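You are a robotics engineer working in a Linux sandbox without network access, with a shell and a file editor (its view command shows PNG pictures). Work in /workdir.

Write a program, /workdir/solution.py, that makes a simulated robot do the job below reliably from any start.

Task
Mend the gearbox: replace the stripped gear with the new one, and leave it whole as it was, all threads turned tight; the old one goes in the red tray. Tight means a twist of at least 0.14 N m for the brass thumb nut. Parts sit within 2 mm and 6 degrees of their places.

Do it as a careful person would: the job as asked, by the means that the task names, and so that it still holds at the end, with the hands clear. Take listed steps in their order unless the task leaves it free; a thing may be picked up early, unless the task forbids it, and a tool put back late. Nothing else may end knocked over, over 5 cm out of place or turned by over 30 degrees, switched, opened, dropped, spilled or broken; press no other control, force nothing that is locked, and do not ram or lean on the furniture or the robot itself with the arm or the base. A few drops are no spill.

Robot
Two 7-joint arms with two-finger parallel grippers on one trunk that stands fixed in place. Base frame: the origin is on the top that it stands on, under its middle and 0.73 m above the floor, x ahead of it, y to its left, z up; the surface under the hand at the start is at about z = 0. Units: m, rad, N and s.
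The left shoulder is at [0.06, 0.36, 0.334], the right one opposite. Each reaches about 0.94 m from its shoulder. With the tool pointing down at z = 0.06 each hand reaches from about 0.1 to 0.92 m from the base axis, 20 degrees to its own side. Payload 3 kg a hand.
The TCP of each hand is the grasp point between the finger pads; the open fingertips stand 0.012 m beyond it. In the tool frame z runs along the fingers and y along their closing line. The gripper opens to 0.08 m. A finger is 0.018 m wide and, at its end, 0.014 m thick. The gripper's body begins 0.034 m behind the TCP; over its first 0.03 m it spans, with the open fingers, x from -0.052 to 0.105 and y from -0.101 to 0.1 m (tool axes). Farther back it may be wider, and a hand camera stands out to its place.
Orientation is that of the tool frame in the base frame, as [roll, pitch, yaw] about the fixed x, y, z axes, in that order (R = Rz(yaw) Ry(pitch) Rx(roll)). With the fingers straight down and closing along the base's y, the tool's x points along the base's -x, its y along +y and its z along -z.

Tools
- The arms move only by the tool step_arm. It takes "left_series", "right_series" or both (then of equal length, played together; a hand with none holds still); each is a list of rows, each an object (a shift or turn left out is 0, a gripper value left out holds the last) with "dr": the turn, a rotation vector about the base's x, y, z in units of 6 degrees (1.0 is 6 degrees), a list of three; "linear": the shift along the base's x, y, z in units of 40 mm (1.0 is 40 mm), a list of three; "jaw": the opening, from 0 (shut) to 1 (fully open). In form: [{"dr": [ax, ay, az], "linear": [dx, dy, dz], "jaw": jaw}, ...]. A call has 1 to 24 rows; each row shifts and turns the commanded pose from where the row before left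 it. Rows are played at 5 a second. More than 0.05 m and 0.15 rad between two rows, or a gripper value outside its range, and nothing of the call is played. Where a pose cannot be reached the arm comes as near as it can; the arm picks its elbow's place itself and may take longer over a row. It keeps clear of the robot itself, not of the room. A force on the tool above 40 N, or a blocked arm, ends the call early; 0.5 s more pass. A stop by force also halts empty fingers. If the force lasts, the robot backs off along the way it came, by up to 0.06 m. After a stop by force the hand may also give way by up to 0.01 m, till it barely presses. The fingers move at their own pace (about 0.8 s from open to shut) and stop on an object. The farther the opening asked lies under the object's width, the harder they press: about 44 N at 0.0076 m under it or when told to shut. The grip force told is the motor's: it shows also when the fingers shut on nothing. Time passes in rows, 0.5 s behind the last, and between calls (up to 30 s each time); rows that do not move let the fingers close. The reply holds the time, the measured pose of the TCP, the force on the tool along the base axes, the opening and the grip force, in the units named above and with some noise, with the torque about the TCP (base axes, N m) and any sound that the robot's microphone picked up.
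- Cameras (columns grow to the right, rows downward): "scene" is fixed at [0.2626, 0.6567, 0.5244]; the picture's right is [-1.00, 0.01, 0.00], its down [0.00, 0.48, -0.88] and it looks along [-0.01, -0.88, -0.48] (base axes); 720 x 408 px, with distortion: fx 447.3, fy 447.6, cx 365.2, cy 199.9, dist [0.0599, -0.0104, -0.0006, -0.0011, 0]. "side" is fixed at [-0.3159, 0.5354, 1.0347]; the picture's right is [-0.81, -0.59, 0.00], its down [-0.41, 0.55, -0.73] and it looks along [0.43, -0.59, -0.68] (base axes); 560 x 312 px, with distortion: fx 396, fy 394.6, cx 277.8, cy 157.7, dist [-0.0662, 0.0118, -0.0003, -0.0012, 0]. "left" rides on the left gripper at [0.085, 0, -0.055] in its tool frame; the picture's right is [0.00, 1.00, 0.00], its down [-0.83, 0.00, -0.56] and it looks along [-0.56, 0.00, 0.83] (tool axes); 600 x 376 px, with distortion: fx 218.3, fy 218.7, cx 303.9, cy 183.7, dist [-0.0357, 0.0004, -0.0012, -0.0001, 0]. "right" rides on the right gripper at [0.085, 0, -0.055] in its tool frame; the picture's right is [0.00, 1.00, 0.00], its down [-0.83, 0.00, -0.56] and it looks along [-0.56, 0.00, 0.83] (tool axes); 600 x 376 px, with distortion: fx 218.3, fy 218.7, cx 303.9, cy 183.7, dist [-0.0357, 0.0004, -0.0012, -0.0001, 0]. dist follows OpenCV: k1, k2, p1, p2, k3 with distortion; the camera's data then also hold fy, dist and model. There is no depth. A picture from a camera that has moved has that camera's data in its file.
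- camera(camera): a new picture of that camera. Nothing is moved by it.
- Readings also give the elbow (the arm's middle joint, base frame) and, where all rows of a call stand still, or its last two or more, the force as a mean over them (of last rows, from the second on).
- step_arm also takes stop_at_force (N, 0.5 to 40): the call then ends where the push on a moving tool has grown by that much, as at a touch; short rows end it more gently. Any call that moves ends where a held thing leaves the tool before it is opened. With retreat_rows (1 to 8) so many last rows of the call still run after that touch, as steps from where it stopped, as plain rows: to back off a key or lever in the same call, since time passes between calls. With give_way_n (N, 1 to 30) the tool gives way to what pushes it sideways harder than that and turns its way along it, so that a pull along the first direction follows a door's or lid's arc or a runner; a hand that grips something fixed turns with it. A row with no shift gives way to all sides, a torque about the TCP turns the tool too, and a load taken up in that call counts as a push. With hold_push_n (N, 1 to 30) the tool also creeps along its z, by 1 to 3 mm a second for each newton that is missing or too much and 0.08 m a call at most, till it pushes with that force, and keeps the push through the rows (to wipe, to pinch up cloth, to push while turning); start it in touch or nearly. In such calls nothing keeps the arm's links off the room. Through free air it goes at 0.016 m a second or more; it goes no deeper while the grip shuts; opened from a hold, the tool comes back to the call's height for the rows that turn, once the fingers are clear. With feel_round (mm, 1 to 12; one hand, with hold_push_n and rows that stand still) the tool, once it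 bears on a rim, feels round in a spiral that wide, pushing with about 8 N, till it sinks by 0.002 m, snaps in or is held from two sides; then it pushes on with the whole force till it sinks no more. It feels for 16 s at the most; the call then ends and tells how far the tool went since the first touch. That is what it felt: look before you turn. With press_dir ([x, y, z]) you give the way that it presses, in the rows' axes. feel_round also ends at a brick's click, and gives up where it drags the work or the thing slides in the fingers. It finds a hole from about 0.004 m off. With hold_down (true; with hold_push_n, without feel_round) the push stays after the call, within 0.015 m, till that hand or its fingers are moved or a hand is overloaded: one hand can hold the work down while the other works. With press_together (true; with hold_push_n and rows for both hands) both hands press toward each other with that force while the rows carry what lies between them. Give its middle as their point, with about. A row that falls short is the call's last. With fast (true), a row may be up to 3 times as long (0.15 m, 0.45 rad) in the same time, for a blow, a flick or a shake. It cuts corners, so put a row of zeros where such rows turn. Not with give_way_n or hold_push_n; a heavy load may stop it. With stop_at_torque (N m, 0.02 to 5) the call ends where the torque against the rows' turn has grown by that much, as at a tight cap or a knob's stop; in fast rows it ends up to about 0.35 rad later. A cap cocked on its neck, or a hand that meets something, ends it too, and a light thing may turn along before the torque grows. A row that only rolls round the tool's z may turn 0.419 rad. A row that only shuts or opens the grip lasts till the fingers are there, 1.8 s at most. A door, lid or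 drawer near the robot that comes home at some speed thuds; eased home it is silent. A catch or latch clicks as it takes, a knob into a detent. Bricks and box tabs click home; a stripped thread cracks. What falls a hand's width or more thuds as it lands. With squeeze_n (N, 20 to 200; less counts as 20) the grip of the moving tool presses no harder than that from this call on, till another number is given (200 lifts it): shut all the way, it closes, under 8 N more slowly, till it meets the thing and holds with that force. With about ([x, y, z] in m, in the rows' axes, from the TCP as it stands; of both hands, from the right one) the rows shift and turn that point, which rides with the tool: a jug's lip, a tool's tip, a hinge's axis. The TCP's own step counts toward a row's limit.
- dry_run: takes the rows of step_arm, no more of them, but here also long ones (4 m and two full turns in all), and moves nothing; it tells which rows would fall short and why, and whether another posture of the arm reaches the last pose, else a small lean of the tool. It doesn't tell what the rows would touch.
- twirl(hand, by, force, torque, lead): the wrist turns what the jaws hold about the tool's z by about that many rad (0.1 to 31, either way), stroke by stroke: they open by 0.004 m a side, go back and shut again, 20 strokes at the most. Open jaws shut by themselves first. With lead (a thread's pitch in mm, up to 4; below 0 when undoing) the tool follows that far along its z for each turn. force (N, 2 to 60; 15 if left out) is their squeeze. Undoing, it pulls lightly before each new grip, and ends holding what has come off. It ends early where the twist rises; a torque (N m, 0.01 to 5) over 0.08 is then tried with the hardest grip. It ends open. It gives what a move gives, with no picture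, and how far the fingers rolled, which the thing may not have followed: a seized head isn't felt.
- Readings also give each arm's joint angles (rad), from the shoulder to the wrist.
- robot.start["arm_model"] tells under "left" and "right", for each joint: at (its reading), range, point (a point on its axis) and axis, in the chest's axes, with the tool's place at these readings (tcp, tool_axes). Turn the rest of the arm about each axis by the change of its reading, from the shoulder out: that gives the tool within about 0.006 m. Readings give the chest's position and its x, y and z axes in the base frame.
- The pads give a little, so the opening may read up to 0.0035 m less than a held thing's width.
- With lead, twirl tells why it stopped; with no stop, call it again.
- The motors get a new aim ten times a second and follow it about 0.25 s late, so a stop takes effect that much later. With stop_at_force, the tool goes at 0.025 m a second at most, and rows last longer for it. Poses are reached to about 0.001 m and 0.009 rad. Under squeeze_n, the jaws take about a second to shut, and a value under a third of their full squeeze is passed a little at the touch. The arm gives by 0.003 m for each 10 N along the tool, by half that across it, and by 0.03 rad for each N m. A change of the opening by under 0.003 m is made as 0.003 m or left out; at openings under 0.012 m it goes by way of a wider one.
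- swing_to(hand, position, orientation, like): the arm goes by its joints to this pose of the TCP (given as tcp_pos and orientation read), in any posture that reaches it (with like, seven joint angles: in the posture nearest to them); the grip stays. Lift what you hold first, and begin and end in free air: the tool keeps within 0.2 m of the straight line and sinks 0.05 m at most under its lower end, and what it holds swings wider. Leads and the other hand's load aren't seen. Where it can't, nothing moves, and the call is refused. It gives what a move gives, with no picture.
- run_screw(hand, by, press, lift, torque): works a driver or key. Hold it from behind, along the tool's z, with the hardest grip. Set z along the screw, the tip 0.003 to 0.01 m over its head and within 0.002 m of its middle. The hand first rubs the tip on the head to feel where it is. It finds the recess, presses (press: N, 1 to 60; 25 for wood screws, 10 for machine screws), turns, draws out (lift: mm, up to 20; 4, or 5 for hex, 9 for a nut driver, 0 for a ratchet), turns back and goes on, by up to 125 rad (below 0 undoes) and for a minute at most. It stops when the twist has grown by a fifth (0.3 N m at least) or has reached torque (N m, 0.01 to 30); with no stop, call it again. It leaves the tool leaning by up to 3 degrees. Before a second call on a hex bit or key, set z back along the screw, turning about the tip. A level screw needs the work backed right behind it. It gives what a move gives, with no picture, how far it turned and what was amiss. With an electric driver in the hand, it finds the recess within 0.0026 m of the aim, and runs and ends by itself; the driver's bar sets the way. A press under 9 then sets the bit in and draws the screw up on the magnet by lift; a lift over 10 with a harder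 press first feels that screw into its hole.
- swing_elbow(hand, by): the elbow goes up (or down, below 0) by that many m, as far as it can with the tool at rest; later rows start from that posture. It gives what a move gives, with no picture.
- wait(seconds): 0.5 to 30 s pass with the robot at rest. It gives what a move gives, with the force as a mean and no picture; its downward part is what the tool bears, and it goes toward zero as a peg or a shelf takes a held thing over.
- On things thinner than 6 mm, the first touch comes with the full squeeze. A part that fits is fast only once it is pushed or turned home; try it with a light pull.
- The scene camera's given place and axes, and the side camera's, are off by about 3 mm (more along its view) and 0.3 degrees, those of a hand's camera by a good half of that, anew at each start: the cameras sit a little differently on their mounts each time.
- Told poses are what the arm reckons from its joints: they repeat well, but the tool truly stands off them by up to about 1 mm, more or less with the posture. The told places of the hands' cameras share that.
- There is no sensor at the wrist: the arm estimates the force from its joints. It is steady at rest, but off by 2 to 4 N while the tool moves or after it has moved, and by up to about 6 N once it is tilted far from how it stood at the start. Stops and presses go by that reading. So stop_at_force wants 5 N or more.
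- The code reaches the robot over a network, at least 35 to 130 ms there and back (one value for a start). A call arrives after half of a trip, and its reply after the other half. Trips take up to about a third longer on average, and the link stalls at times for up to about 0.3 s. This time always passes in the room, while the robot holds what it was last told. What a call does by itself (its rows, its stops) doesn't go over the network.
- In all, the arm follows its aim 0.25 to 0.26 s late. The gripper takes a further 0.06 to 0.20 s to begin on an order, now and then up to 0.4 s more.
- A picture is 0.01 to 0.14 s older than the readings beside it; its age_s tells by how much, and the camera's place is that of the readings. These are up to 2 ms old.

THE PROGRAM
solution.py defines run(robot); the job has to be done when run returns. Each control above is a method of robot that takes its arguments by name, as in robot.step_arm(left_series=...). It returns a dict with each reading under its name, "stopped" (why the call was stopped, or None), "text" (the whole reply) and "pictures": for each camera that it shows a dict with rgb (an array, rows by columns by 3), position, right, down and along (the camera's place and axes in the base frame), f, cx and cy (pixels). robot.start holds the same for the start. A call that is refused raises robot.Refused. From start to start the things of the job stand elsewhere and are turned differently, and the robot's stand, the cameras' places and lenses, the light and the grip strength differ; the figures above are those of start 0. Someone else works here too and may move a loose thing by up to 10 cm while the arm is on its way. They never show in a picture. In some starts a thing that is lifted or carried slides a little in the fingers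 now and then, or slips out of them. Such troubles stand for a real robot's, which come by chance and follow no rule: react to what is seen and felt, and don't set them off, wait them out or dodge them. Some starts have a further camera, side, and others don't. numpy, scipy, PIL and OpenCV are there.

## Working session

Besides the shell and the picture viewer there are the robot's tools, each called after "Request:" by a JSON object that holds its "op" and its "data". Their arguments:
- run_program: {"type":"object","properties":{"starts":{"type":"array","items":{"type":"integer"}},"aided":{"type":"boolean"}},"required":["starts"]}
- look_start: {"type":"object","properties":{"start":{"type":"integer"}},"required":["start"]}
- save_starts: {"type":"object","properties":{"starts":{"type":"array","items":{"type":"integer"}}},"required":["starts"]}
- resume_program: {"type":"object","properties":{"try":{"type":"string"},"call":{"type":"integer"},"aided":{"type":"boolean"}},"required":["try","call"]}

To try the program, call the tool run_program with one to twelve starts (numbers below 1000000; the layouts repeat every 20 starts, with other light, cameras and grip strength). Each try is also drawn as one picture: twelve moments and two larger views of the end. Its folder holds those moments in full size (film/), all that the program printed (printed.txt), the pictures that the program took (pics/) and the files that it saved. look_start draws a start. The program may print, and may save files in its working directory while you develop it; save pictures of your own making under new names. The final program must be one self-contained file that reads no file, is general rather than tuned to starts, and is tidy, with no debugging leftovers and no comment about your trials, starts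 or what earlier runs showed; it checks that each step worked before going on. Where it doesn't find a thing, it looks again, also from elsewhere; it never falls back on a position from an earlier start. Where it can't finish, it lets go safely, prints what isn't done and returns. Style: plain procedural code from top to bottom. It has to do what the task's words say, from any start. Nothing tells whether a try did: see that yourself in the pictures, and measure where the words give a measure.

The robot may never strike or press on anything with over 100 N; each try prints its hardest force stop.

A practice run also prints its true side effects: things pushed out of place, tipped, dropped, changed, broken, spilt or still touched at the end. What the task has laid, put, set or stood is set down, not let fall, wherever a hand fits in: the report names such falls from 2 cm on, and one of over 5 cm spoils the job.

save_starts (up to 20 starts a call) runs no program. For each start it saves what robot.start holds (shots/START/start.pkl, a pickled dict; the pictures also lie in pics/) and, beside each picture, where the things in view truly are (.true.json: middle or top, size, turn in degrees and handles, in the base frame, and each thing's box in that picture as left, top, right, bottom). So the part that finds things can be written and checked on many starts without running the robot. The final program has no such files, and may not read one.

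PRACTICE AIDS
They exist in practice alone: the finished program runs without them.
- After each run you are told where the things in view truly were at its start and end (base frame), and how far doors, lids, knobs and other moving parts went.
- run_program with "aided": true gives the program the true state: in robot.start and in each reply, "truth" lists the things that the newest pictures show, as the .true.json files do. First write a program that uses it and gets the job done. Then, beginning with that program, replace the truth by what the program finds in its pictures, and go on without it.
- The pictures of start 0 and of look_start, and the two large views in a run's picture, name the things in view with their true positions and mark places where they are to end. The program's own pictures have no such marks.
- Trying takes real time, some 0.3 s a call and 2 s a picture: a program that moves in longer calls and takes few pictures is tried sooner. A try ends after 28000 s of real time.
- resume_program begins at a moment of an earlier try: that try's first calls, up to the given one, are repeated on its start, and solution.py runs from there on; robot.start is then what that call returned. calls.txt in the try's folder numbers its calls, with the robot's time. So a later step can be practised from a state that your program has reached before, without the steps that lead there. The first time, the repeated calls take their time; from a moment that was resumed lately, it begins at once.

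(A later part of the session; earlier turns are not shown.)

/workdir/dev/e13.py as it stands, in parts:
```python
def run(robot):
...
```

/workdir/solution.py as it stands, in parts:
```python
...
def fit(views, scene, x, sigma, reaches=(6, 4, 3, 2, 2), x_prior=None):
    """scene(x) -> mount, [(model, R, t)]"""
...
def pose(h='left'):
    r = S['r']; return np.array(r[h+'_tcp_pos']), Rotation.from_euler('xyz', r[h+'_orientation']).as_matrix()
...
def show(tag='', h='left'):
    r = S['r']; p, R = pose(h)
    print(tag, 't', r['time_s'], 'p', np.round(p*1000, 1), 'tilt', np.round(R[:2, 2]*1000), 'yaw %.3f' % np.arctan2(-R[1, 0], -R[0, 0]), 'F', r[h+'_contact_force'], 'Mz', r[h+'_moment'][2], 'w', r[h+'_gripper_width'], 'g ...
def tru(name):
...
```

View /tmp/a.png

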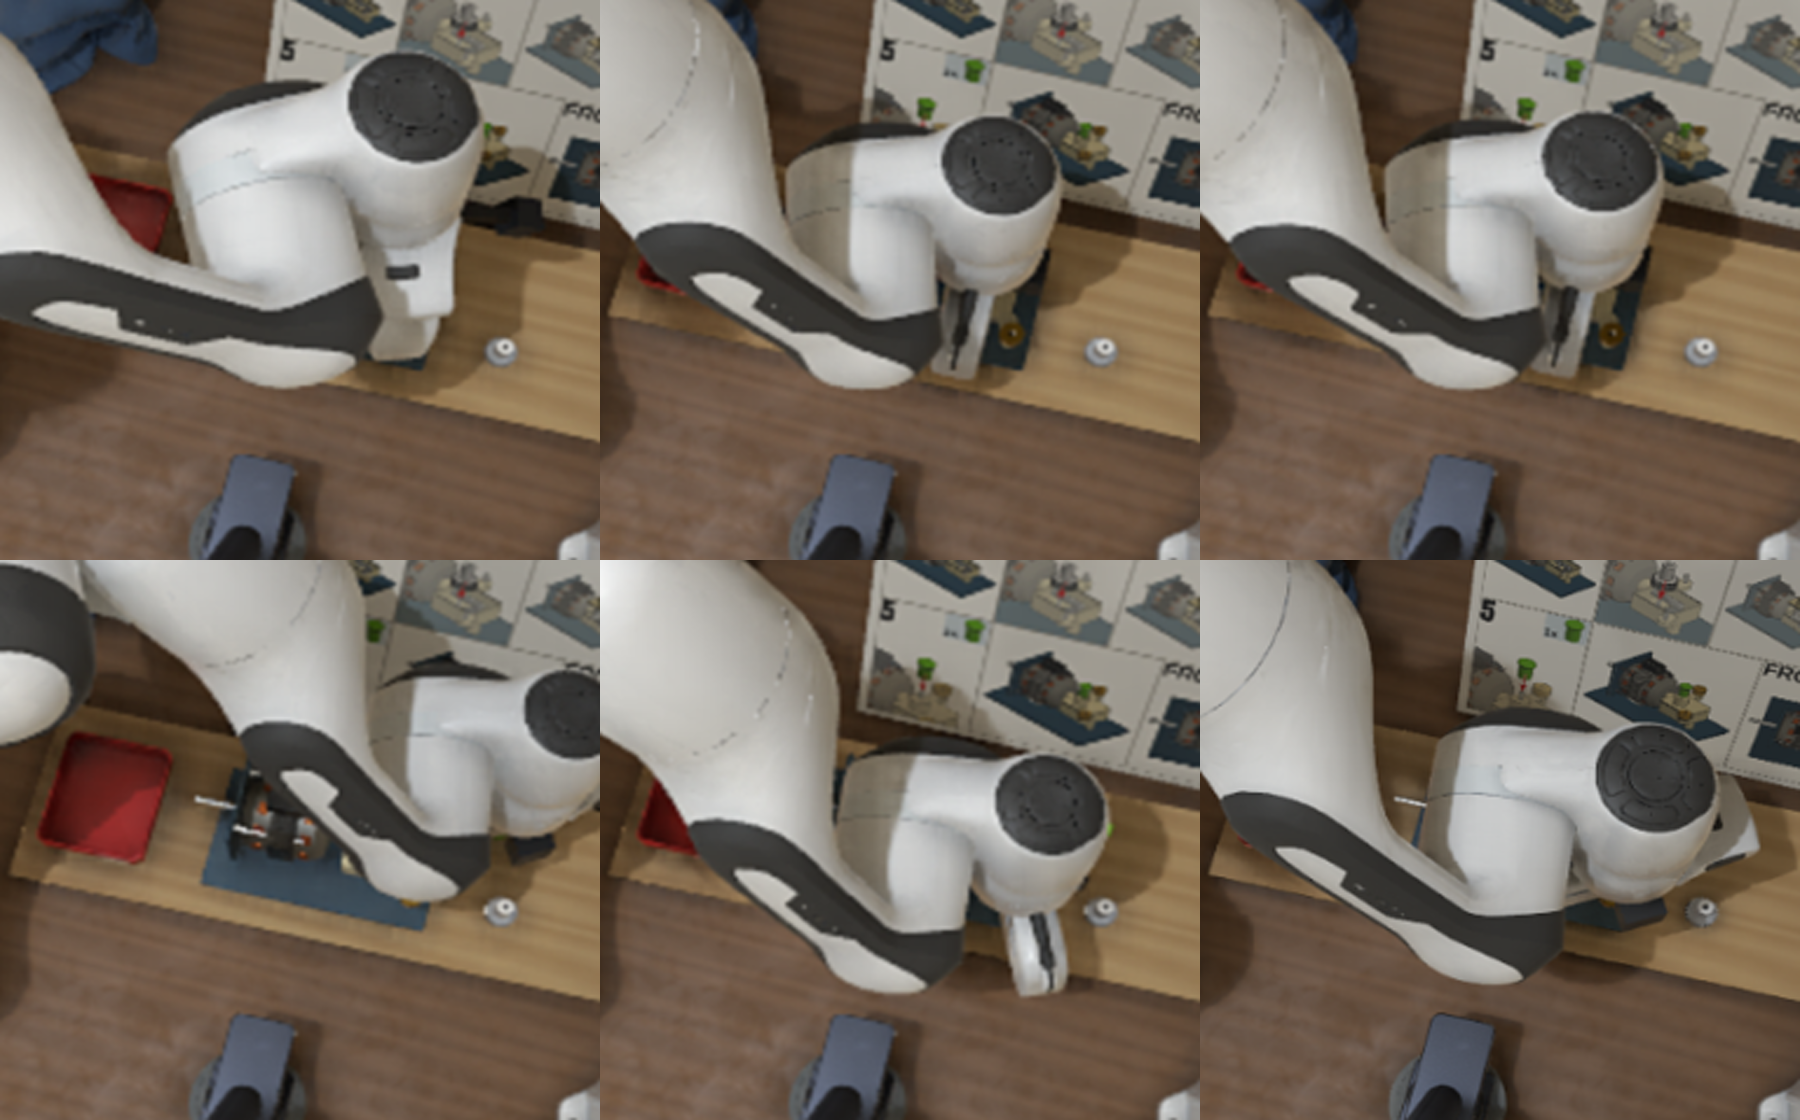

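```bash
mkdir -p /workdir/src; cd /workdir/src; cat > a_shapes.py <<'EOF'
"""Mends the gearbox: knob, nuts and lid come off, the gears are swapped, and all goes back on.

Things are found by colour and then measured by fitting their outlines to the edges in the pictures
of the hand cameras. Places are 4x4 frames in metres; the sizes of shapes are given in millimetres.
"""
from types import SimpleNamespace

import cv2
import numpy as np
from scipy.ndimage import distance_transform_edt, uniform_filter1d
from scipy.spatial.transform import Rotation

MM = 0.001
UP = np.array([0.0, 0.0, 1.0])
DOWN = np.diag([-1.0, 1.0, -1.0])

# What the program knows as it goes along; filled in by run().
S = SimpleNamespace()


class Setback(Exception):
    """A step did not work out."""


# ---------------------------------------------------------------- frames

def turn(vector):
    return Rotation.from_rotvec(vector).as_matrix()


def frame(at=(0, 0, 0), rotation=np.eye(3)):
    T = np.eye(4)
    T[:3, :3], T[:3, 3] = rotation, at
    return T


def apply(T, points):
    return np.asarray(points) @ T[:3, :3].T + T[:3, 3]


def raised(T, height):
    return frame(height * UP) @ T


def nudged(T, step, axes=np.eye(3)):
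    """T shifted by step[:3] and turned about its own origin by step[3:], along the given axes."""
    return frame(T[:3, 3] + axes @ step[:3], turn(axes @ step[3:]) @ T[:3, :3])


def unit(v):
    return v / np.maximum(np.linalg.norm(v, axis=-1, keepdims=True), 1e-12)


def wrap(angle):
    return (angle + np.pi) % (2 * np.pi) - np.pi


def heading(rotation):
    """The part of a rotation that is about the vertical."""
    _, _, z, w = Rotation.from_matrix(rotation).as_quat()
    return wrap(2 * np.arctan2(z, w))


def tilt_of(T):
    return np.arccos(np.clip(T[2, 2], -1, 1))


def tool_at(at, yaw, lean=0.0):
    """A tool pose with the fingers down; a lean above 0 lifts the camera's side."""
    return frame(at, turn(yaw * UP) @ turn([0, lean, 0]) @ DOWN)


# ---------------------------------------------------------------- shapes

def ring(radius, sides=32, at=(0, 0)):
    angles = np.arange(sides) * 2 * np.pi / sides
    return np.column_stack([np.cos(angles), np.sin(angles)]) * radius + at


def oblong(x0, x1, y0, y1, radius=0):
    if not radius:
        return np.array([[x1, y1], [x0, y1], [x0, y0], [x1, y0]], float)
    centres = oblong(x0 + radius, x1 - radius, y0 + radius, y1 - radius)
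    return np.array([centre + radius * np.array([np.cos(a), np.sin(a)])
                     for k, centre in enumerate(centres)
                     for a in (k + np.linspace(0, 1, 5)) * np.pi / 2])


def lug(centre, degrees, length):
    angles = np.linspace(-np.pi / 2, np.pi / 2, 11)
    points = np.vstack([8 * np.column_stack([np.cos(angles), np.sin(angles)]),
                        [[-length, 8], [-length, -8]]])
    return points @ turn(np.radians(degrees) * UP)[:2, :2].T + centre


def solid(low, z0, z1, high=None, rims=("sharp", "sharp"), sides=True):
    """A convex prism with points along its edges.

    A "sharp" rim shows wherever it faces the camera, a "round" one only as a silhouette, and None
    not at all. An edge point holds its place, its direction, the normals of its two faces, a place
    just outside the solid, and whether it is sharp.
    """
    A = np.column_stack([low, np.full(len(low), z0)]) * MM
    B = np.column_stack([low if high is None else high, np.full(len(low), z1)]) * MM
    A2, B2 = np.roll(A, -1, 0), np.roll(B, -1, 0)
    normals = unit(np.cross(A2 - A, B - A))
    edges = []
    for k, normal in enumerate(normals):
        for a, b, other, style, inward in ((A[k], A2[k], -UP, rims[0], UP),
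                                           (B[k], B2[k], UP, rims[1], -UP),
                                           (A[k], B[k], normals[k - 1], sides and "sharp", 0 * UP)):
            count = max(1, round(np.linalg.norm(b - a) / 0.002)) if style else 0
            for share in np.arange(count) + 0.5:
                p = a + share / count * (b - a)
                edges.append([*p, *unit(b - a), *normal, *other,
                              *(p + 0.0003 * normal + 0.0002 * inward),
                              style == "sharp" and normal @ other < 0.8])
    return SimpleNamespace(normals=np.vstack([normals, UP, -UP]), corners=np.vstack([A, B]),
                           offsets=np.r_[(normals * A).sum(1), z1 * MM, -z0 * MM],
                           edges=np.array(edges).reshape(-1, 16))


def bulk(low, z0, z1, high=None):
    """A solid that only hides things and stands in the way."""
    return solid(low, z0, z1, high, rims=(None, None), sides=False)


def hole(radius, z, at=(0, 0), facing=1):
    """The rim of a hole in a level face."""
    A = np.column_stack([ring(radius, 12, at), np.full(12, z)]) * MM
    B = np.roll(A, -1, 0)
    middle, face = (A + B) / 2, np.tile(facing * UP, (12, 1))
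    edges = np.column_stack([middle, unit(B - A), face, face, middle + 0.0002 * face, np.ones(12)])
    return SimpleNamespace(normals=UP[None], corners=A, offsets=np.array([-1.0]), edges=edges)


def fingers(opening):
    half = opening / MM / 2
    shape = []
    for side in (1, -1):
        tip, low, high = (oblong(-x, x, *sorted((side * (half + a), side * (half + b))))
                          for x, a, b in ((10, -0.5, 16), (12, 8, 42), (10.5, 1, 18)))
        shape += [bulk(tip, -9, 13), bulk(low, -40, -5, high)]
    return shape


# The gearbox's frame lies under its spindle, level with the table, with y toward the motor.
BOARD = 0.009
STUDS = ((56, 12), (-36, -40))
CASE = oblong(-20, 36, -36, 26, 5)
LUGS = [lug(STUDS[0], 0, 22), lug(STUDS[1], 201.8, 21.5)]
STAND = ([solid(oblong(-55, 70, -60, 140), 9, 15.7), solid(CASE, 43, 66)]
         + [solid(outline, 58.3, 66) for outline in LUGS]
         + [solid(ring(2.6, 12), 86, 99.4, rims=(None, "round"))]
         + [solid(ring(3, 12, at), 69, 78, rims=(None, "round")) for at in STUDS]
         + [bulk(oblong(-14, 46, 38, 56), 20, 88), bulk(oblong(-30, 62, 56, 140), 20, 100),
            bulk(oblong(4, 28, 60, 140), 100, 112), bulk(oblong(-40, 72, 140, 150), 9, 112),
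            bulk(oblong(10, 22, 150, 190), 50, 65)])
LID = ([solid(outline, 0, 3) for outline in [CASE] + LUGS]
       + [solid(ring(12), 3, 21, rims=(None, "sharp")), hole(2.95, 21)]
       + [hole(3.4, 3, at) for at in STUDS])
NUT = [solid(ring(10.7), 2.5, 14), bulk(ring(6), 0, 2.4), hole(3, 14)]
KNOB = [solid(ring(7.5), 0, 19, rims=("sharp", None)),
        solid(ring(10.5), 20, 24, rims=("round", "round"))]
GEAR = [solid(ring(13.9), 0, 11), solid(ring(6.95, 24), 11, 32, rims=(None, "sharp")),
        hole(2.65, 32)]

# Colours: the logarithms of red over green and of blue over green, and the spread of each.
GREEN = ((-0.35, -0.85), (0.15, 0.45))
BRASS = ((0.22, -1.05), (0.15, 0.30))
BEIGE = ((0.02, -0.18), (0.06, 0.10))
WHITE = ((0.00, -0.02), (0.08, 0.10))
BROWN = ((0.38, -0.58), (0.10, 0.20))
BLUE = ((-0.30, 0.30), (0.20, 0.22))
RED = ((1.05, -0.10), (0.35, 0.40))


def part(shape, colour, seat, middle, size, grip, width, entry):
    """A part's looks and handling, from millimetres.

    seat: its place on the gearbox; middle, size: the centre and radius of its bulk; grip: the height
    of the TCP over its base; width: across the grip; entry: how far above its seat it meets its pin.
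    """
    return SimpleNamespace(shape=shape, colour=colour, seat=frame(np.array(seat) * MM),
                           middle=np.array(middle) * MM, size=size * MM, grip=grip * MM,
                           width=width * MM, entry=entry * MM,
                           corners=np.vstack([s.corners for s in shape]))


PARTS = {
    "knob": part(KNOB, GREEN, (0, 0, 91), (0, 0, 14), 11, 18, 19.3, 10.5),
    "first nut": part(NUT, BRASS, (*STUDS[0], 69), (0, 0, 8), 10, 16.5, 20.5, 9.5),
    "second nut": part(NUT, BRASS, (*STUDS[1], 69), (0, 0, 8), 10, 16.5, 20.5, 9.5),
    "lid": part(LID, BEIGE, (0, 0, 66), (7, -4, 5), 30, 20, 23.2, 16),
    "old gear": part(GEAR, BROWN, (0, 0, 51), (0, 0, 11), 14, 31, 13, 50),
    "new gear": part(GEAR, WHITE, (0, 0, 51), (0, 0, 11), 14, 31, 13, 50),
}


EOF
cat > b_sight.py <<'EOF'
# ---------------------------------------------------------------- pictures

def look():
    """A picture by the working hand's camera."""
    picture = S.robot.camera(camera=S.hand)["pictures"][S.hand]
    axes = np.column_stack([picture["right"], picture["down"], picture["along"]])
    rgb = picture["rgb"].astype(np.float32)
    soft = cv2.GaussianBlur(rgb, (0, 0), 0.8) + 4
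    return SimpleNamespace(
        light=cv2.GaussianBlur((rgb / 255) ** 1.5, (0, 0), 0.6),
        tint=np.log(soft[..., [0, 2]] / soft[..., [1]]),
        camera=frame(picture["position"], Rotation.from_matrix(axes).as_matrix()),
        focal=np.array([picture["f"], picture["fy"]]), dist=picture["dist"],
        centre=np.array([picture["cx"], picture["cy"]]),
        hand=S.hand, tool=measured(), fingers=fingers(opening()))


def eye(view):
    """The camera's frame, corrected for how it sits on its mount."""
    return nudged(view.camera, S.mount[view.hand], view.camera[:3, :3])


def project(view, points):
    q = apply(np.linalg.inv(eye(view)), points)
    depth = np.maximum(q[..., 2], 1e-3)
    x, y = q[..., 0] / depth, q[..., 1] / depth
    k1, k2, p1, p2, k3 = view.dist
    r2 = np.minimum(x * x + y * y, 4.0)
    scale = 1 + r2 * (k1 + r2 * (k2 + r2 * k3))
    return np.stack([x * scale + 2 * p1 * x * y + p2 * (r2 + 2 * x * x),
                     y * scale + 2 * p2 * x * y + p1 * (r2 + 2 * y * y)], -1) * view.focal + view.centre


def in_picture(view, pixels):
    """Whether pixels lie in the picture and above the strip that shows the hand's own body."""
    height, width = view.tint.shape[:2]
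    return ((pixels > 5) & (pixels < (width - 6, 0.87 * height))).all(-1)


def hidden(points, origin, pieces, but=None):
    """Which points the pieces (pairs of shape and frame) hide from the origin."""
    result = np.zeros(len(points), bool)
    for shape, T in pieces:
        inverse = np.linalg.inv(T)
        local, start = apply(inverse, points), apply(inverse, origin)
        for body in shape:
            if body is but:
                continue
            a, b = local @ body.normals.T - body.offsets, body.normals @ start - body.offsets
            share = a / np.where(a == b, 1, a - b)
            enter = np.where((a > 0) & (b <= 0), share, 0).max(1)
            leave = np.where((a <= 0) & (b > 0), share, 1).min(1)
            result |= ~((a > 0) & (b > 0)).any(1) & (enter < leave)
    return result


# ---------------------------------------------------------------- fitting outlines

def outline(view, pieces, blockers):
    """The points of the pieces' edges that show in a view, and the normals of their pictures."""
    origin = eye(view)[:3, 3]
    found = []
    for shape, T in pieces:
        edges = np.vstack([body.edges for body in shape])
        sight = apply(np.linalg.inv(T), origin) - edges[:, :3]
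        first, second = (sight * edges[:, 6:9]).sum(1) > 0, (sight * edges[:, 9:12]).sum(1) > 0
        edges = edges[(first != second) | (first & (edges[:, 15] > 0))]
        found.append(np.hstack([apply(T, edges[:, :3]), edges[:, 3:6] @ T[:3, :3].T,
                                apply(T, edges[:, 12:15])]))
    found = np.vstack(found)
    found = found[in_picture(view, project(view, found[:, :3]))]
    found = found[~hidden(found[:, 6:], origin, [*pieces, *blockers, (view.fingers, view.tool)])]
    points = found[:, :3]
    along = unit(project(view, points + 1e-4 * found[:, 3:6]) - project(view, points))
    return points, np.column_stack([-along[:, 1], along[:, 0]])


def contrast(change):
    red, green, blue = np.moveaxis(change, -1, 0)
    return np.sqrt(change.mean(-1) ** 2 + 4 * (red - green) ** 2 + 2.25 * (blue - green) ** 2) / 1.5


def nearest_edges(view, pixels, normals, reach):
    """For each pixel, how far along its normal the likeliest edge lies, and how clear that is."""
    steps = np.arange(-reach - 3, reach + 3.01, 0.5)
    profile = 0
    for aside in (-1, 0, 1):
        starts = pixels + aside * normals[:, ::-1] * (1, -1)
        at = (starts[:, None] + steps[:, None] * normals[:, None]).astype(np.float32)
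        profile = profile + cv2.remap(view.light, at[..., 0], at[..., 1], cv2.INTER_CUBIC,
                                      borderMode=cv2.BORDER_REPLICATE) / 3
    level = uniform_filter1d(profile, 15, axis=1, mode="nearest")[:, 1:-1] + 0.01
    change, steps, each = profile[:, 2:] - profile[:, :-2], steps[1:-1], np.arange(len(pixels))
    size = contrast(change / level)
    inner = size[:, 4:-4]
    peak = (inner >= size[:, 3:-5]) & (inner > size[:, 5:-3])
    k = np.argmax(peak * np.sqrt(inner) * np.exp(-0.85 * (steps[4:-4] / reach) ** 2), 1) + 4
    found = peak[each, k - 4]
    size = contrast(change / level[each, k][:, None])
    k += np.argmax([size[each, k + j] for j in range(-2, 3)], 0) - 2
    before, top, after = size[each, k - 1], size[each, k], size[each, k + 1]
    fine = np.clip(0.25 * (before - after) / np.minimum(before - 2 * top + after, -1e-9), -0.5, 0.5)
    return found * (steps[k] + fine), found * np.clip((top - 0.02) / 0.08, 0, 1)


def locate(views, pieces, T, spread, blockers=(), axes=np.eye(3), reaches=(6, 4, 3, 2, 2),
           calibrate=False):
    """Fits pieces that ride on the frame T to the edges in the views.

    spread tells how far T may be off, in shift and turn along the axes. With calibrate the camera's
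    seat on the hand is fitted too. Returns the better T and the share of the outline that was found.
    """
    hand = views[0].hand
    spread = np.maximum([*spread, *([0.002] * 3 + [0.004] * 3 if calibrate else [])], 1e-7)
    x = np.zeros(len(spread))

    def place(x):
        if calibrate:
            S.mount[hand] = x[6:]
        return nudged(T, x[:6], axes)

    def misses(x):
        now = place(x)
        return np.concatenate([(project(view, apply(now, points)) * normals).sum(1) - target
                               for view, points, normals, target in seen])

    for reach in reaches:
        now, seen, trust = place(x), [], []
        for view in views:
            points, normals = outline(view, [(shape, now @ at) for shape, at in pieces], blockers)
            if len(points):
                pixels = project(view, points)
                offsets, clarity = nearest_edges(view, pixels, normals, reach)
                seen.append((view, apply(np.linalg.inv(now), points), normals,
                             (pixels * normals).sum(1) + offsets))
                trust += list(clarity)
        if len(trust) < 12:
            return T, 0.0
        miss, step = misses(x), 0 * x
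        slopes = np.column_stack([(misses(x + 1e-6 * e) - miss) / 1e-6 for e in np.eye(len(x))])
        for power in (1, 1, 2, 2, 2, 2):
            weighted = slopes.T * (trust / (1 + (4 * (miss + slopes @ step) / reach) ** 2) ** power)
            step = np.linalg.solve(weighted @ slopes + np.diag(spread ** -2),
                                   -weighted @ miss - x / spread ** 2)
        x = x + step
    return place(x), np.mean(trust * (np.abs(miss + slopes @ step) < 0.8))


def gearbox(but=None):
    """The pieces of the gearbox as it now stands, in its own frame."""
    return [(STAND, frame())] + [(PARTS[name].shape, PARTS[name].seat)
                                 for name in S.fitted if name != but]


def surroundings(but=None):
    """The pieces of all that is known to stand about."""
    return ([(shape, S.box @ at) for shape, at in gearbox(but)]
            + [(PARTS[name].shape, T) for name, T in S.loose.items() if name != but])


def in_hand(view):
    return [(PARTS[S.held].shape, view.tool @ S.grip)] if S.held else []


def locate_part(views, name, T, spread, **options):
    blockers = surroundings(name) + (in_hand(views[0]) if name != S.held else [])
    return locate(views, [(PARTS[name].shape, frame())], T, spread, blockers, **options)


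# ---------------------------------------------------------------- finding by colour

# A map of the table as seen from above.
CELL = 0.002
MAP = np.stack(np.meshgrid(np.arange(0.0, 0.66, CELL), np.arange(-0.7, 0.7, CELL), indexing="ij"), -1)


def likeness(view, colour):
    return np.exp(-0.5 * (((view.tint - colour[0]) / colour[1]) ** 2).sum(-1)).astype(np.float32)


def within(points, x0, x1, y0, y1):
    return ((points > (x0 * MM, y0 * MM)) & (points < (x1 * MM, y1 * MM))).all(-1)


def plate_pattern(points):
    """Where the stand's plate shows, and where it must not."""
    plate = within(points, -55, 70, -60, 140)
    covered = within(points, -22, 38, -38, 140) | within(points, -30, 62, 45, 140)
    return plate & ~covered, covered | (within(points, -70, 85, -75, 130) & ~plate)


def tray_pattern(points):
    tray = within(points, -60, 60, -50, 50)
    return tray, within(points, -80, 80, -70, 70) & ~tray


def find_pattern(views, colour, height, pattern):
    """The best places for a level pattern of one colour: (score, frame) for each turn, best first."""
    points = np.dstack([MAP, np.full(MAP.shape[:2], height)])
    total, count = 0, 0
    for view in views:
        pixels = project(view, points).astype(np.float32)
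        shown = in_picture(view, pixels)
        total = total + shown * cv2.remap(likeness(view, colour), pixels, None, cv2.INTER_LINEAR)
        count = count + shown
    plan = (total / np.maximum(count, 1)).astype(np.float32)
    grid = (np.moveaxis(np.mgrid[-85:86, -85:86], 0, -1)) * CELL
    places = []
    for yaw in np.radians(np.arange(0, 360, 6)):
        rotation = turn(yaw * UP)
        inside, outside = pattern(grid @ rotation[:2, :2])
        kernel = (inside / inside.sum() - outside / outside.sum()).astype(np.float32)
        score = cv2.filter2D(plan, -1, kernel, borderType=cv2.BORDER_CONSTANT)
        best = np.unravel_index(score.argmax(), score.shape)
        places.append((score[best], frame([*MAP[best], 0], rotation)))
    return sorted(places, key=lambda place: -place[0])


def blobs(views, name, around=None):
    """Places where at least two views show a patch of the part's colour and size, best first."""
    part = PARTS[name]
    places = MAP[::2, ::2].reshape(-1, 2)
    if around is not None:
        places = places[np.linalg.norm(places - around[:2], axis=1) < 0.04]
    points = np.vstack([np.column_stack([places, np.full(len(places), z)])
                        for z in np.arange(0.008, 0.125, 0.008)])
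    scores = []
    for view in views:
        sums = cv2.integral(likeness(view, part.colour))
        pixels = project(view, points)
        radius = part.size * view.focal[0] / np.linalg.norm(points - view.camera[:3, 3], axis=1)
        patches = []
        for share in (0.7, 1.4, 2.2):
            (x0, y0), (x1, y1) = (np.clip(np.round(pixels + 0.5 + side * share * radius[:, None]), 0,
                                          view.tint.shape[1::-1]).astype(int).T for side in (-1, 1))
            patches.append((sums[y1, x1] + sums[y0, x0] - sums[y0, x1] - sums[y1, x0],
                            (x1 - x0) * (y1 - y0)))
        (core, core_area), (near, near_area), (wide, wide_area) = patches
        score = core / np.maximum(core_area, 1) - 1.5 * (wide - near) / np.maximum(wide_area - near_area, 1)
        scores.append(score * in_picture(view, pixels))
    score = np.sort(scores, 0)[-2:].mean(0) + np.sort(scores, 0)[-2]
    for other, T in [*S.loose.items(), *((other, seat_of(other)) for other in S.fitted)]:
        if other != name and PARTS[other].colour == part.colour:
            score[np.linalg.norm(points - apply(T, part.middle), axis=1) < 0.016] = 0
    found = []
    while len(found) < 5 and score.max() > 0.3:
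        found.append(points[score.argmax()])
        score[np.linalg.norm(points[:, :2] - found[-1][:2], axis=1) < 2 * part.size] = 0
    return found


def coverage(views, name, T):
    """How well the part's colour fills its silhouette at T, and only that."""
    shares = []
    for view in views:
        like = likeness(view, PARTS[name].colour) > 0.2
        mask = np.zeros(like.shape, np.uint8)
        for body in PARTS[name].shape:
            pixels = np.clip(project(view, apply(T, body.corners)), -1000, 2000)
            cv2.fillConvexPoly(mask, cv2.convexHull((16 * pixels).astype(np.int32)), 1, shift=4)
        near = cv2.dilate(mask, np.ones((13, 13), np.uint8)) > 0
        shares.append((like & (mask > 0)).sum() / max(1, ((like & near) | (mask > 0)).sum()))
    return np.sort(shares)[-2:].mean()


def recognise(views, name, centre):
    """Tries every way in which a part can lie about a centre. Returns the best pose and its merit."""
    part = PARTS[name]
    yaws = [turn(yaw * UP) for yaw in np.radians(np.arange(0, 360, 20))]
    if name == "lid":
        ways = yaws
    else:
        ways = [np.eye(3), turn([np.pi, 0, 0])] + [yaw @ turn([0, np.pi / 2, 0]) for yaw in yaws]
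    tried = []
    for rotation in ways:
        T = frame(centre - rotation @ part.middle, rotation)
        T, quality = locate_part(views, name, T, [0.005] * 3 + [0.1, 0.1, 0.2], reaches=(7, 5, 3))
        tried.append((quality + coverage(views, name, T), T))
    T = max(tried, key=lambda each: each[0])[1]
    T, quality = locate_part(views, name, T, [0.003] * 3 + [0.1] * 3, reaches=(4, 3, 2, 2))
    return T, quality + coverage(views, name, T)


def seat_of(name):
    return S.box @ PARTS[name].seat


EOF
```

```text
(no output)
```

```bash
cd /workdir/src; python3 - <<'EOF'
s=open('b_sight.py').read()
a=s.index('def hidden('); b=s.index('def contrast(')
s=s[:a]+'''def hides(body, T, points, origin):
    """Which points a solid at T hides from the origin."""
    inverse = np.linalg.inv(T)
    a = apply(inverse, points) @ body.normals.T - body.offsets
    b = body.normals @ apply(inverse, origin) - body.offsets
    share = a / np.where(a == b, 1, a - b)
    enter = np.where((a > 0) & (b <= 0), share, 0).max(1)
    leave = np.where((a <= 0) & (b > 0), share, 1).min(1)
    return ~((a > 0) & (b > 0)).any(1) & (enter < leave)


# ---------------------------------------------------------------- fitting outlines

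def outline(view, pieces, blockers):
    """The points of the pieces' edges that show in a view, and their normals in the picture.

    A piece is a pair of a shape and its frame. Blockers are pieces that only hide.
    """
    origin = eye(view)[:3, 3]
    bodies = [(body, T) for shape, T in pieces for body in shape]
    found = []
    for owner, (body, T) in enumerate(bodies):
        sight = apply(np.linalg.inv(T), origin) - body.edges[:, :3]
        first, second = ((sight * body.edges[:, k:k + 3]).sum(1) > 0 for k in (6, 9))
        edges = body.edges[(first != second) | (first & (body.edges[:, 15] > 0))]
        found.append(np.column_stack([apply(T, edges[:, :3]), edges[:, 3:6] @ T[:3, :3].T,
                                      apply(T, edges[:, 12:15]), np.full(len(edges), owner)]))
    found = np.vstack(found)
    found = found[in_picture(view, project(view, found[:, :3]))]
    bodies += [(body, T) for shape, T in [*blockers, (view.fingers, view.tool)] for body in shape]
    for owner, (body, T) in enumerate(bodies):
        found = found[~hides(body, T, found[:, 6:9], origin) | (found[:, 9] == owner)]
    points = found[:, :3]
    along = unit(project(view, points + 1e-4 * found[:, 3:6]) - project(view, points))
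    return points, np.column_stack([-along[:, 1], along[:, 0]])


'''+s[b:]
open('b_sight.py','w').write(s)
EOF
cat > c_motion.py <<'EOF'
# ---------------------------------------------------------------- moving

SHOULDER = {"left": np.array([0.06, 0.36]), "right": np.array([0.06, -0.36])}
WRIST_RANGE = 2.6       # how far the hand may be turned from the middle of the wrist's range
SKYLINE = 0.135         # whatever is carried stays above this


def measured():
    rotation = Rotation.from_euler("xyz", S.reading[S.hand + "_orientation"]).as_matrix()
    return frame(S.reading[S.hand + "_tcp_pos"], rotation)


def opening():
    return S.reading[S.hand + "_gripper_width"]


def twist():
    return S.reading[S.hand + "_moment"][2]


def middle_yaw(at, hand=None):
    """The yaw of the hand that puts the wrist in the middle of its range."""
    dx, dy = np.asarray(at)[:2] - SHOULDER[hand or S.hand]
    return np.arctan2(dy, dx) - np.pi / 4


def yaw_of(T, hand=None):
    middle = middle_yaw(T[:3, 3], hand)
    return middle + wrap(heading(T[:3, :3] @ DOWN) - middle)


def row(shift=(0, 0, 0), rotation=(0, 0, 0)):
    return {"linear": [float(v / 0.04) for v in shift],
            "dr": [float(v / np.radians(6)) for v in rotation]}


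def jaw_row(width):
    return {**row(), "jaw": float(width / 0.08)}


def rows_between(A, B, step=0.045, swing=0.14, hand=None):
    """Rows from one tool pose to another, turning the way that the wrist allows."""
    yaws = np.array([yaw_of(A, hand), yaw_of(B, hand)])
    tilts = np.array([Rotation.from_matrix(turn(-yaw * UP) @ T[:3, :3] @ DOWN).as_rotvec()
                      for yaw, T in zip(yaws, (A, B))])
    shift, tilting = B[:3, 3] - A[:3, 3], np.linalg.norm(tilts[1] - tilts[0])
    if np.linalg.norm(shift) < 0.0015 and np.abs(tilts).max() < 1e-4:
        swing = max(swing, 0.415)
    count = int(max(np.linalg.norm(shift) / step, (abs(yaws[1] - yaws[0]) + tilting) / swing)) + 1
    rotations = [turn((1 - s, s) @ yaws * UP) @ turn((1 - s, s) @ tilts)
                 for s in np.linspace(0, 1, count + 1)]
    return [row(shift / count, Rotation.from_matrix(b @ a.T).as_rotvec())
            for a, b in zip(rotations, rotations[1:])]


def play(rows, **options):
    """Plays rows with the working hand. Returns whether they were stopped."""
    for first in range(0, len(rows), 24):
        series = rows[first:first + 24]
        S.reading = S.robot.step_arm(**{S.hand + "_series": series}, **options)
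        for each in series:
            step = np.r_[np.multiply(each["linear"], 0.04), np.multiply(each["dr"], np.radians(6))]
            S.aim[S.hand] = nudged(S.aim[S.hand], step)
        if S.reading["stopped"]:
            S.aim[S.hand] = measured()
        if S.held and opening() < PARTS[S.held].width - 0.005:
            name, S.held = S.held, None
            raise Setback(f"the {name} slipped out of the fingers")
        if S.reading["stopped"]:
            return True
    return False


def shift(by, **options):
    return play([row(by)], **options)


def glide(goal, step=0.045, **options):
    return play(rows_between(S.aim[S.hand], goal, step), **options)


def set_jaws(width, **options):
    play([jaw_row(width)], **options)


def hand_points(width):
    """Points on the outside of the hand, in the tool's frame: fingers, body, camera and wrist."""
    half = width / 2
    blocks = [(0.010, -0.010, half, half + 0.015, 0.0125), (0.011, -0.011, half, half + 0.020, -0.008),
              (0.012, -0.012, half, half + 0.032, -0.020), (0.036, -0.036, 0, 0.103, -0.030),
              (0.036, -0.036, 0, 0.103, -0.100), (0.107, -0.054, 0, 0.032, -0.031),
              (0.107, -0.054, 0, 0.045, -0.090), (0.065, -0.065, 0, 0.065, -0.140)]
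    return np.array([(x, side * y, z) for x0, x1, y0, y1, z in blocks for side in (1, -1)
                     for x in np.linspace(x0, x1, int(abs(x1 - x0) / 0.012) + 2)
                     for y in np.linspace(y0, y1, int((y1 - y0) / 0.012) + 2)])


def waypoints(start, goal):
    """The way from one pose to another, over everything that stands on the table."""
    points = hand_points(0.04)
    if S.held:
        points = np.vstack([points, apply(S.grip, PARTS[S.held].corners)])
    safe = SKYLINE - min((points @ T[2, :3]).min() for T in (start, goal))
    return [start, raised(start, max(0, safe - start[2, 3])), raised(goal, max(0, safe - goal[2, 3])), goal]


def travel(goal):
    """Takes the hand through free air to a pose."""
    for _ in range(3):
        way = waypoints(S.aim[S.hand], goal)
        if np.linalg.norm(way[0][:2, 3] - goal[:2, 3]) < 0.004 and abs(way[0][2, 3] - goal[2, 3]) < 0.004:
            way = [way[0], goal] if np.allclose(way[0][:3, :3], goal[:3, :3], atol=0.05) else way
        legs = [rows_between(A, B) for A, B in zip(way, way[1:]) if not np.allclose(A, B, atol=1e-5)]
        play([each for leg in legs for each in [row()] + leg][1:])
        if np.allclose(measured()[:3, 3], goal[:3, 3], atol=0.003) and np.allclose(measured(), goal, atol=0.03):
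            return
        S.aim[S.hand] = measured()
    raise Setback("the hand did not get where it was sent")


def in_reach(goal, hand):
    """Whether a hand could travel to a pose and its arm follow."""
    way = waypoints(S.aim[hand], goal)
    rows = [each for A, B in zip(way, way[1:]) for each in rows_between(A, B, 0.2, 0.6, hand)]
    try:
        return "fall short" not in S.robot.dry_run(**{hand + "_series": rows[:24]})["text"]
    except S.robot.Refused:
        return False


def settle(goal):
    """Works off what friction leaves of a move."""
    for _ in range(4):
        miss = goal[:3, 3] - measured()[:3, 3]
        if np.linalg.norm(miss[:2]) < 0.0005 and abs(miss[2]) < 0.0008:
            break
        shift(0.6 * miss)


def rest():
    """Takes the working hand up and out of the way."""
    travel(raised(S.aim[S.hand], max(0, 0.40 - S.aim[S.hand][2, 3])))
    travel(tool_at([0.33, SHOULDER[S.hand][1], 0.62], 0))


def use(hand):
    """Makes this hand the working one."""
    if hand != S.hand:
        rest()
        S.hand = hand


# ---------------------------------------------------------------- finding room

def height_map(but=None, reserved=()):
    """How high things stand on each cell of the map."""
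    heights = np.zeros(MAP.shape[:2], np.float32)
    bodies = [apply(T, body.corners) for shape, T in [*surroundings(but), *reserved] for body in shape]
    if S.tray is not None:
        bodies += [apply(S.tray, bulk(oblong(*wall), 9, 32).corners) for wall in
                   ((-61, -56, -51, 51), (56, 61, -51, 51), (-61, 61, -51, -46), (-61, 61, 46, 51))]
    for corners in sorted(bodies, key=lambda corners: corners[:, 2].max()):
        cells = np.round((corners[:, :2] - MAP[0, 0]) / CELL).astype(np.int32)
        cv2.fillConvexPoly(heights, cv2.convexHull(cells[:, ::-1].copy()), float(corners[:, 2].max()))
    return heights


def on_map(values, points):
    cells = np.round((points[..., :2] - MAP[0, 0]) / CELL).astype(int)
    return values[np.clip(cells[..., 0], 0, len(values) - 1), np.clip(cells[..., 1], 0, values.shape[1] - 1)]


def roominess(heights, poses, width, ground):
    """For each tool pose: 0 where the hand would touch something, 1 if it is tight, up to 3 if free."""
    points = np.einsum("nij,pj->npi", poses[:, :3, :3], hand_points(width)) + poses[:, None, :3, 3]
    room = 0
    for margin in (0.003, 0.008, 0.016):
        disc = cv2.getStructuringElement(cv2.MORPH_ELLIPSE, (2 * round(margin / CELL) + 1,) * 2)
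        floor = np.maximum(on_map(cv2.dilate(heights, disc), points), ground)
        leaflet = np.minimum((points[..., 0] + margin - S.back) / 0.73, 0.27)
        room = room + (points[..., 2] > np.maximum(floor, leaflet) + 0.001).all(1)
    return room


def first_in_reach(options, costs, hands):
    """The cheapest of the tool poses that its hand can reach."""
    failed = []
    for k in np.argsort(costs, kind="stable"):
        if costs[k] == np.inf or len(failed) == 60:
            break
        if any(hand == hands[k] and np.allclose(T[:3, 3], options[k][:3, 3], atol=0.02)
               and np.allclose(T, options[k], atol=0.2) for hand, T in failed):
            continue
        if in_reach(options[k], hands[k]):
            return k
        failed.append((hands[k], options[k]))
    raise Setback("there is no way to reach the place")


EOF
cat > d_job.py <<'EOF'
# ---------------------------------------------------------------- looking for things

WORK_YAW = -np.pi / 3       # of the hand over the spindle, in the gearbox's frame
SURVEYS = ((0.36, -0.10), (0.36, -0.22), (0.36, 0.08), (0.28, -0.10))


def survey(x, y):
    """Two pictures of the table from high above."""
    views = []
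    for dx, dy in ((0.0, 0.06), (0.0, -0.04)):
        travel(tool_at([x + dx, y + dy, 0.30], 0, 0.45))
        views.append(look())
    return views


def find_gearbox():
    """Searches the table for the gearbox. Returns the pictures that show it."""
    for x, y in SURVEYS:
        views = survey(x, y)
        fits = [locate(views, gearbox(), T, [0.01, 0.01, 0, 0, 0, 0.1], in_hand(views[0]),
                       reaches=(8, 6, 4, 3, 2))
                for score, T in find_pattern(views, BLUE, 0.016, plate_pattern)[:4] if score > 0.1]
        for T, quality in sorted(fits, key=lambda fit: -fit[1]):
            if quality > 0.4:
                S.box = T
                return views
    raise Setback("the gearbox was not found")


def calibrate(views):
    """Looks at the gearbox from all sides, which also tells how the camera sits on the hand."""
    at = S.box[:3, 3] + 0.148 * UP
    for offset in (2.2, 0.7, -0.8, -2.3):
        travel(tool_at(at, middle_yaw(at) + offset))
        views.append(look())
    T, quality = locate(views, gearbox(), S.box, [0.005, 0.005, 0.0005, 0, 0, 0.03],
                        reaches=(8, 6, 4, 3, 2, 2, 2), calibrate=True)
    if quality < 0.45:
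        S.mount[S.hand] = np.zeros(6)
        find_gearbox()
        raise Setback("the gearbox is not where it was seen")
    S.box = T
    S.calibrated.add(S.hand)


def check_gearbox():
    """Measures the gearbox anew from where the hand is. Returns the picture."""
    view = look()
    T, quality = locate([view], gearbox(), S.box, [0.003, 0.003, 0, 0, 0, 0.03], in_hand(view))
    if quality < 0.4:
        find_gearbox()
        raise Setback("the gearbox is not where it was seen")
    S.box = T
    return view


def find_tray():
    for x, y in ((0.36, S.box[1, 3] + 0.2), *SURVEYS):
        score, T = find_pattern(survey(x, y), RED, 0.022, tray_pattern)[0]
        if score > 0.45:
            S.tray = T
            return
    raise Setback("the red tray was not found")


def settled(name, T):
    """A pose that was seen, made upright and put on the table or the board if it is nearly so."""
    if tilt_of(T) > 0.2:
        return T
    T = frame(T[:3, 3], turn(heading(T[:3, :3]) * UP))
    for level in (S.box[2, 3], S.box[2, 3] + BOARD):
        if abs(T[2, 3] - level) < 0.0045:
            return raised(T, level - T[2, 3])
    return T


def search(name, views=()):
    """Searches the table for a loose part, from one place after the other."""
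    S.loose.pop(name, None)
    for place in [None] * bool(views) + list(SURVEYS):
        views = survey(*place) if place else views
        for centre in blobs(views, name):
            T, merit = recognise(views, name, centre)
            if merit > 1.0:
                S.loose[name] = settled(name, T)
                return
    raise Setback(f"the {name} was not found")


def still_there(name, view, depth=0.0005):
    """Measures a loose part anew. Returns whether it is where it was last seen."""
    T, quality = locate_part([view], name, S.loose[name], [0.003, 0.003, depth, 0, 0, 0.05 * (name == "lid")])
    if quality < 0.4 or coverage([view], name, T) < 0.25:
        return False
    S.loose[name] = T
    return True


def check_seated(name):
    """Looks whether a part that has just been let go sits in its place."""
    seat = seat_of(name)
    T, quality = locate_part([look()], name, seat, [0.0004, 0.0004, 0.003, 0.01, 0.01, 0])
    if quality < 0.35 or np.linalg.norm(T[:3, 3] - seat[:3, 3]) > 0.0018:
        raise Setback(f"the {name} does not sit in its place")


# ---------------------------------------------------------------- taking and setting down

def gape(name):
    return PARTS[name].width + 0.016


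def close_on(name, T):
    """Shuts the jaws on the part that stands at T."""
    set_jaws(0, squeeze_n=200)
    if abs(opening() - PARTS[name].width) > 0.0025:
        set_jaws(gape(name))
        raise Setback(f"the jaws did not get hold of the {name}")
    S.grip = np.linalg.inv(measured()) @ T
    S.grip[1, 3] = 0


def now_holding(name):
    S.held = name
    S.loose.pop(name, None)
    if name in S.fitted:
        S.fitted.remove(name)


def let_go():
    """Opens the jaws round what they hold, without a push, and rises from it."""
    name, S.held = S.held, None
    glide(measured())
    set_jaws(gape(name))
    glide(raised(S.aim[S.hand], 0.035), 0.02)


def come_down(goal, name):
    """Lowers the open jaws round a part."""
    set_jaws(gape(name))
    travel(raised(goal, 0.035))
    if glide(goal, 0.005, stop_at_force=12):
        glide(raised(S.aim[S.hand], 0.03), 0.01)
        raise Setback(f"the hand met something on its way to the {name}")
    settle(goal)


def choose_grasp(name, hand):
    """The hand and the tool pose with which to take a loose part, best straight from above."""
    part, T = PARTS[name], S.loose[name]
    at = apply(T, part.grip * UP)
    options, costs, hands = [], [], []
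    for each in SHOULDER:
        middle = middle_yaw(at, each)
        for yaw in middle + np.linspace(-WRIST_RANGE, WRIST_RANGE, 27):
            off = abs(yaw - middle)
            if name in ("lid", "knob"):
                off = abs(wrap(yaw - heading(T[:3, :3]) - WORK_YAW))
            for lean in (0, -0.3, 0.3, 0.55, 0.8):
                options.append(tool_at(at - 0.006 * abs(lean) * UP, yaw, lean))
                costs.append(3 * (lean != 0) + abs(lean) + 3.5 * (each != hand) + 0.3 * off)
                hands.append(each)
    room = roominess(height_map(name), np.array(options), gape(name), min(T[2, 3], BOARD))
    k = first_in_reach(options, np.where(room > 0, costs - 0.6 * room, np.inf), hands)
    return hands[k], options[k]


def pick(name, hand):
    """Takes a loose part, if it can with the hand asked for."""
    if name not in S.loose:
        search(name)
    hand, goal = choose_grasp(name, hand)
    use(hand)
    if hand not in S.calibrated:
        calibrate([])
    grasp = np.linalg.inv(S.loose[name]) @ goal
    set_jaws(gape(name))
    travel(raised(goal, 0.06))
    if not still_there(name, look()):
        del S.loose[name]
        raise Setback(f"the {name} is not where it was seen")
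    come_down(S.loose[name] @ grasp, name)
    if not still_there(name, look(), depth=0.0003):
        del S.loose[name]
        glide(raised(S.aim[S.hand], 0.04), 0.01)
        raise Setback(f"the {name} is not between the jaws")
    close_on(name, S.loose[name])
    now_holding(name)
    glide(raised(S.aim[S.hand], 0.02), 0.01)


def free_spots(name, heights):
    """Places on the board beside the gearbox where a part could stand, and what each is worth."""
    local = np.array([(x, y, BOARD) for x in np.arange(-0.065, 0.09, 0.015)
                      for y in np.arange(-0.315, -0.09, 0.015)])
    spots = apply(S.box, local)
    footprint = PARTS[name].corners @ S.box[:3, :3].T
    gaps = distance_transform_edt(heights == 0) * CELL
    gap = on_map(gaps, spots[:, None] + footprint).min(1)
    reach = local[:, None] + PARTS[name].corners
    on_board = within(reach[..., :2], -100, 120, -330, 0).all(1)
    cramped = np.maximum(0, 0.23 - np.linalg.norm(spots[:, :2] - SHOULDER["right"], axis=1))
    costs = 60 * np.maximum(0, 0.04 - gap) + 40 * cramped + 5 * np.linalg.norm(local, axis=1)
    usable = on_board & (gap > 0.018)
    return spots[usable], costs[usable]


def spot_options(name, grip, reserved):
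    """Tool poses that would stand a part, held in this way, on the board, and their costs."""
    heights = height_map(reserved=reserved)
    spots, spot_costs = free_spots(name, heights)
    lean = np.arctan2(grip[0, 2], -grip[2, 2])
    options, costs = [], []
    for spot, cost in zip(spots, spot_costs):
        middle = middle_yaw(spot)
        for yaw in middle + np.linspace(-WRIST_RANGE, WRIST_RANGE, 19):
            T = tool_at([0, 0, 0], yaw, lean)
            options.append(frame(spot - (T @ grip)[:3, 3], T[:3, :3]))
            costs.append(cost + 0.15 * abs(yaw - middle))
    if not options:
        raise Setback(f"there is no room to set the {name} down")
    options = np.array(options)
    gaps = distance_transform_edt(heights == 0) * CELL
    footprints = np.einsum("nij,pj->npi", (options @ grip)[:, :3, :3], PARTS[name].corners[::3])
    gap = on_map(gaps, footprints + (options @ grip)[:, None, :3, 3]).min(1)
    room = roominess(heights, options, gape(name), BOARD) * (gap > 0.018)
    return options, np.where(room > 0, costs - 0.5 * room + 60 * np.maximum(0, 0.035 - gap), np.inf)


def choose_spot():
    """The tool pose at which the held part would stand free on the board, leaving room for the lid."""
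    reserved = []
    if "lid" in S.fitted:
        grip = np.linalg.inv(tool_at(PARTS["lid"].grip * UP, WORK_YAW))
        options, costs = spot_options("lid", grip, [])
        reserved = [(LID, options[costs.argmin()] @ grip)]
    options, costs = spot_options(S.held, S.grip, reserved)
    return options[first_in_reach(options, costs, [S.hand] * len(options))]


def touch_down(goal):
    """Lowers the held part until it stands. Returns how far above the goal that was."""
    for _ in range(3):
        stopped = glide(raised(goal, -0.014), 0.003, stop_at_force=6)
        height = measured()[2, 3] - goal[2, 3]
        if not stopped or height < 0.002:
            break
    return height


def set_down():
    """Stands the held part on a free spot of the board."""
    name = S.held
    for _ in range(3):
        goal = choose_spot()
        travel(raised(goal, 0.07))
        view = look()
        gone = [other for other, T in S.loose.items()
                if np.linalg.norm(T[:2, 3] - goal[:2, 3]) < 0.13 and shows(view, other)
                and not still_there(other, view)]
        for other in gone:
            search(other)
        if gone:
            continue
        travel(raised(goal, 0.02))
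        touch_down(goal)
        T = measured() @ S.grip
        let_go()
        S.loose[name] = settled(name, T)
        if not still_there(name, look()):
            del S.loose[name]
            raise Setback(f"the {name} did not stay where it was set down")
        return
    raise Setback(f"no spot for the {name} stayed free")


def shows(view, name):
    """Whether most of a loose part should show in a view."""
    pieces = [(PARTS[name].shape, S.loose[name])]
    points, _ = outline(view, pieces, surroundings(name) + in_hand(view))
    return len(points) > 50 and in_picture(view, project(view, apply(S.loose[name], PARTS[name].corners))).all()


# ---------------------------------------------------------------- the gearbox's parts

STROKE = np.radians(300)    # a whole number of the nut's flutes, so that the jaws land on the same flats
PITCH = 0.001
THREAD = 0.006              # how far a nut runs down its stud


def work_pose(name):
    """The tool pose that grips a part in its seat."""
    at = apply(seat_of(name), PARTS[name].grip * UP)
    if "nut" in name:
        return tool_at(at, middle_yaw(at) + STROKE / 2 - 0.1)
    return tool_at(at, heading(S.box[:3, :3]) + WORK_YAW)


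def roll_rows(angle, rise, swing=0.415):
    count = int(abs(angle) / swing) + 1
    return [row(rise / count * UP, angle / count * UP)] * count


def swing_jaws(name, goal):
    """Opens the jaws round a nut and brings them to the start of a stroke."""
    play([jaw_row(0.031)] + rows_between(S.aim[S.hand], frame(S.aim[S.hand][:3, 3], goal[:3, :3])))
    if np.linalg.norm(measured()[:3, 3] - goal[:3, 3]) > 0.001:
        settle(goal)


def unscrew(name):
    """Turns a nut until it can be lifted, and ends holding it."""
    end = work_pose(name)
    start = frame(end[:3, 3], turn(-STROKE * UP) @ end[:3, :3])
    rise = STROKE / (2 * np.pi) * PITCH
    come_down(start, name)
    for stroke in range(14):
        height = min(stroke * rise, THREAD)
        close_on(name, raised(seat_of(name), height))
        play(roll_rows(STROKE, rise))
        if height + rise > 0.8 * THREAD:
            before = measured()[2, 3]
            shift(0.003 * UP)
            if measured()[2, 3] > before + 0.0018:
                S.grip = np.linalg.inv(raised(measured(), before - measured()[2, 3])) @ raised(seat_of(name), THREAD)
                S.grip[:2, 3] = 0
                return
            shift(-0.003 * UP)
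        swing_jaws(name, raised(start, min(height + rise, THREAD)))
    raise Setback(f"the {name} does not come off")


def take_off(name, hand):
    """Takes a part off the gearbox, and ends holding it."""
    use(hand)
    if hand not in S.calibrated:
        calibrate([])
    goal = work_pose(name)
    if "nut" in name:
        goal = frame(goal[:3, 3], turn(-STROKE * UP) @ goal[:3, :3])
    travel(raised(goal, 0.05))
    check_gearbox()
    if "nut" in name:
        unscrew(name)
    else:
        come_down(work_pose(name), name)
        close_on(name, seat_of(name))
    now_holding(name)
    if name == "knob":
        for _ in range(9):
            before = measured()[2, 3]
            shift(0.0015 * UP)
            if "heard" in S.reading["text"] or measured()[2, 3] > before + 0.003:
                break
    clear = S.aim[S.hand][2, 3] + PARTS[name].entry + 0.006
    if glide(raised(S.aim[S.hand], clear - S.aim[S.hand][2, 3]), 0.004):
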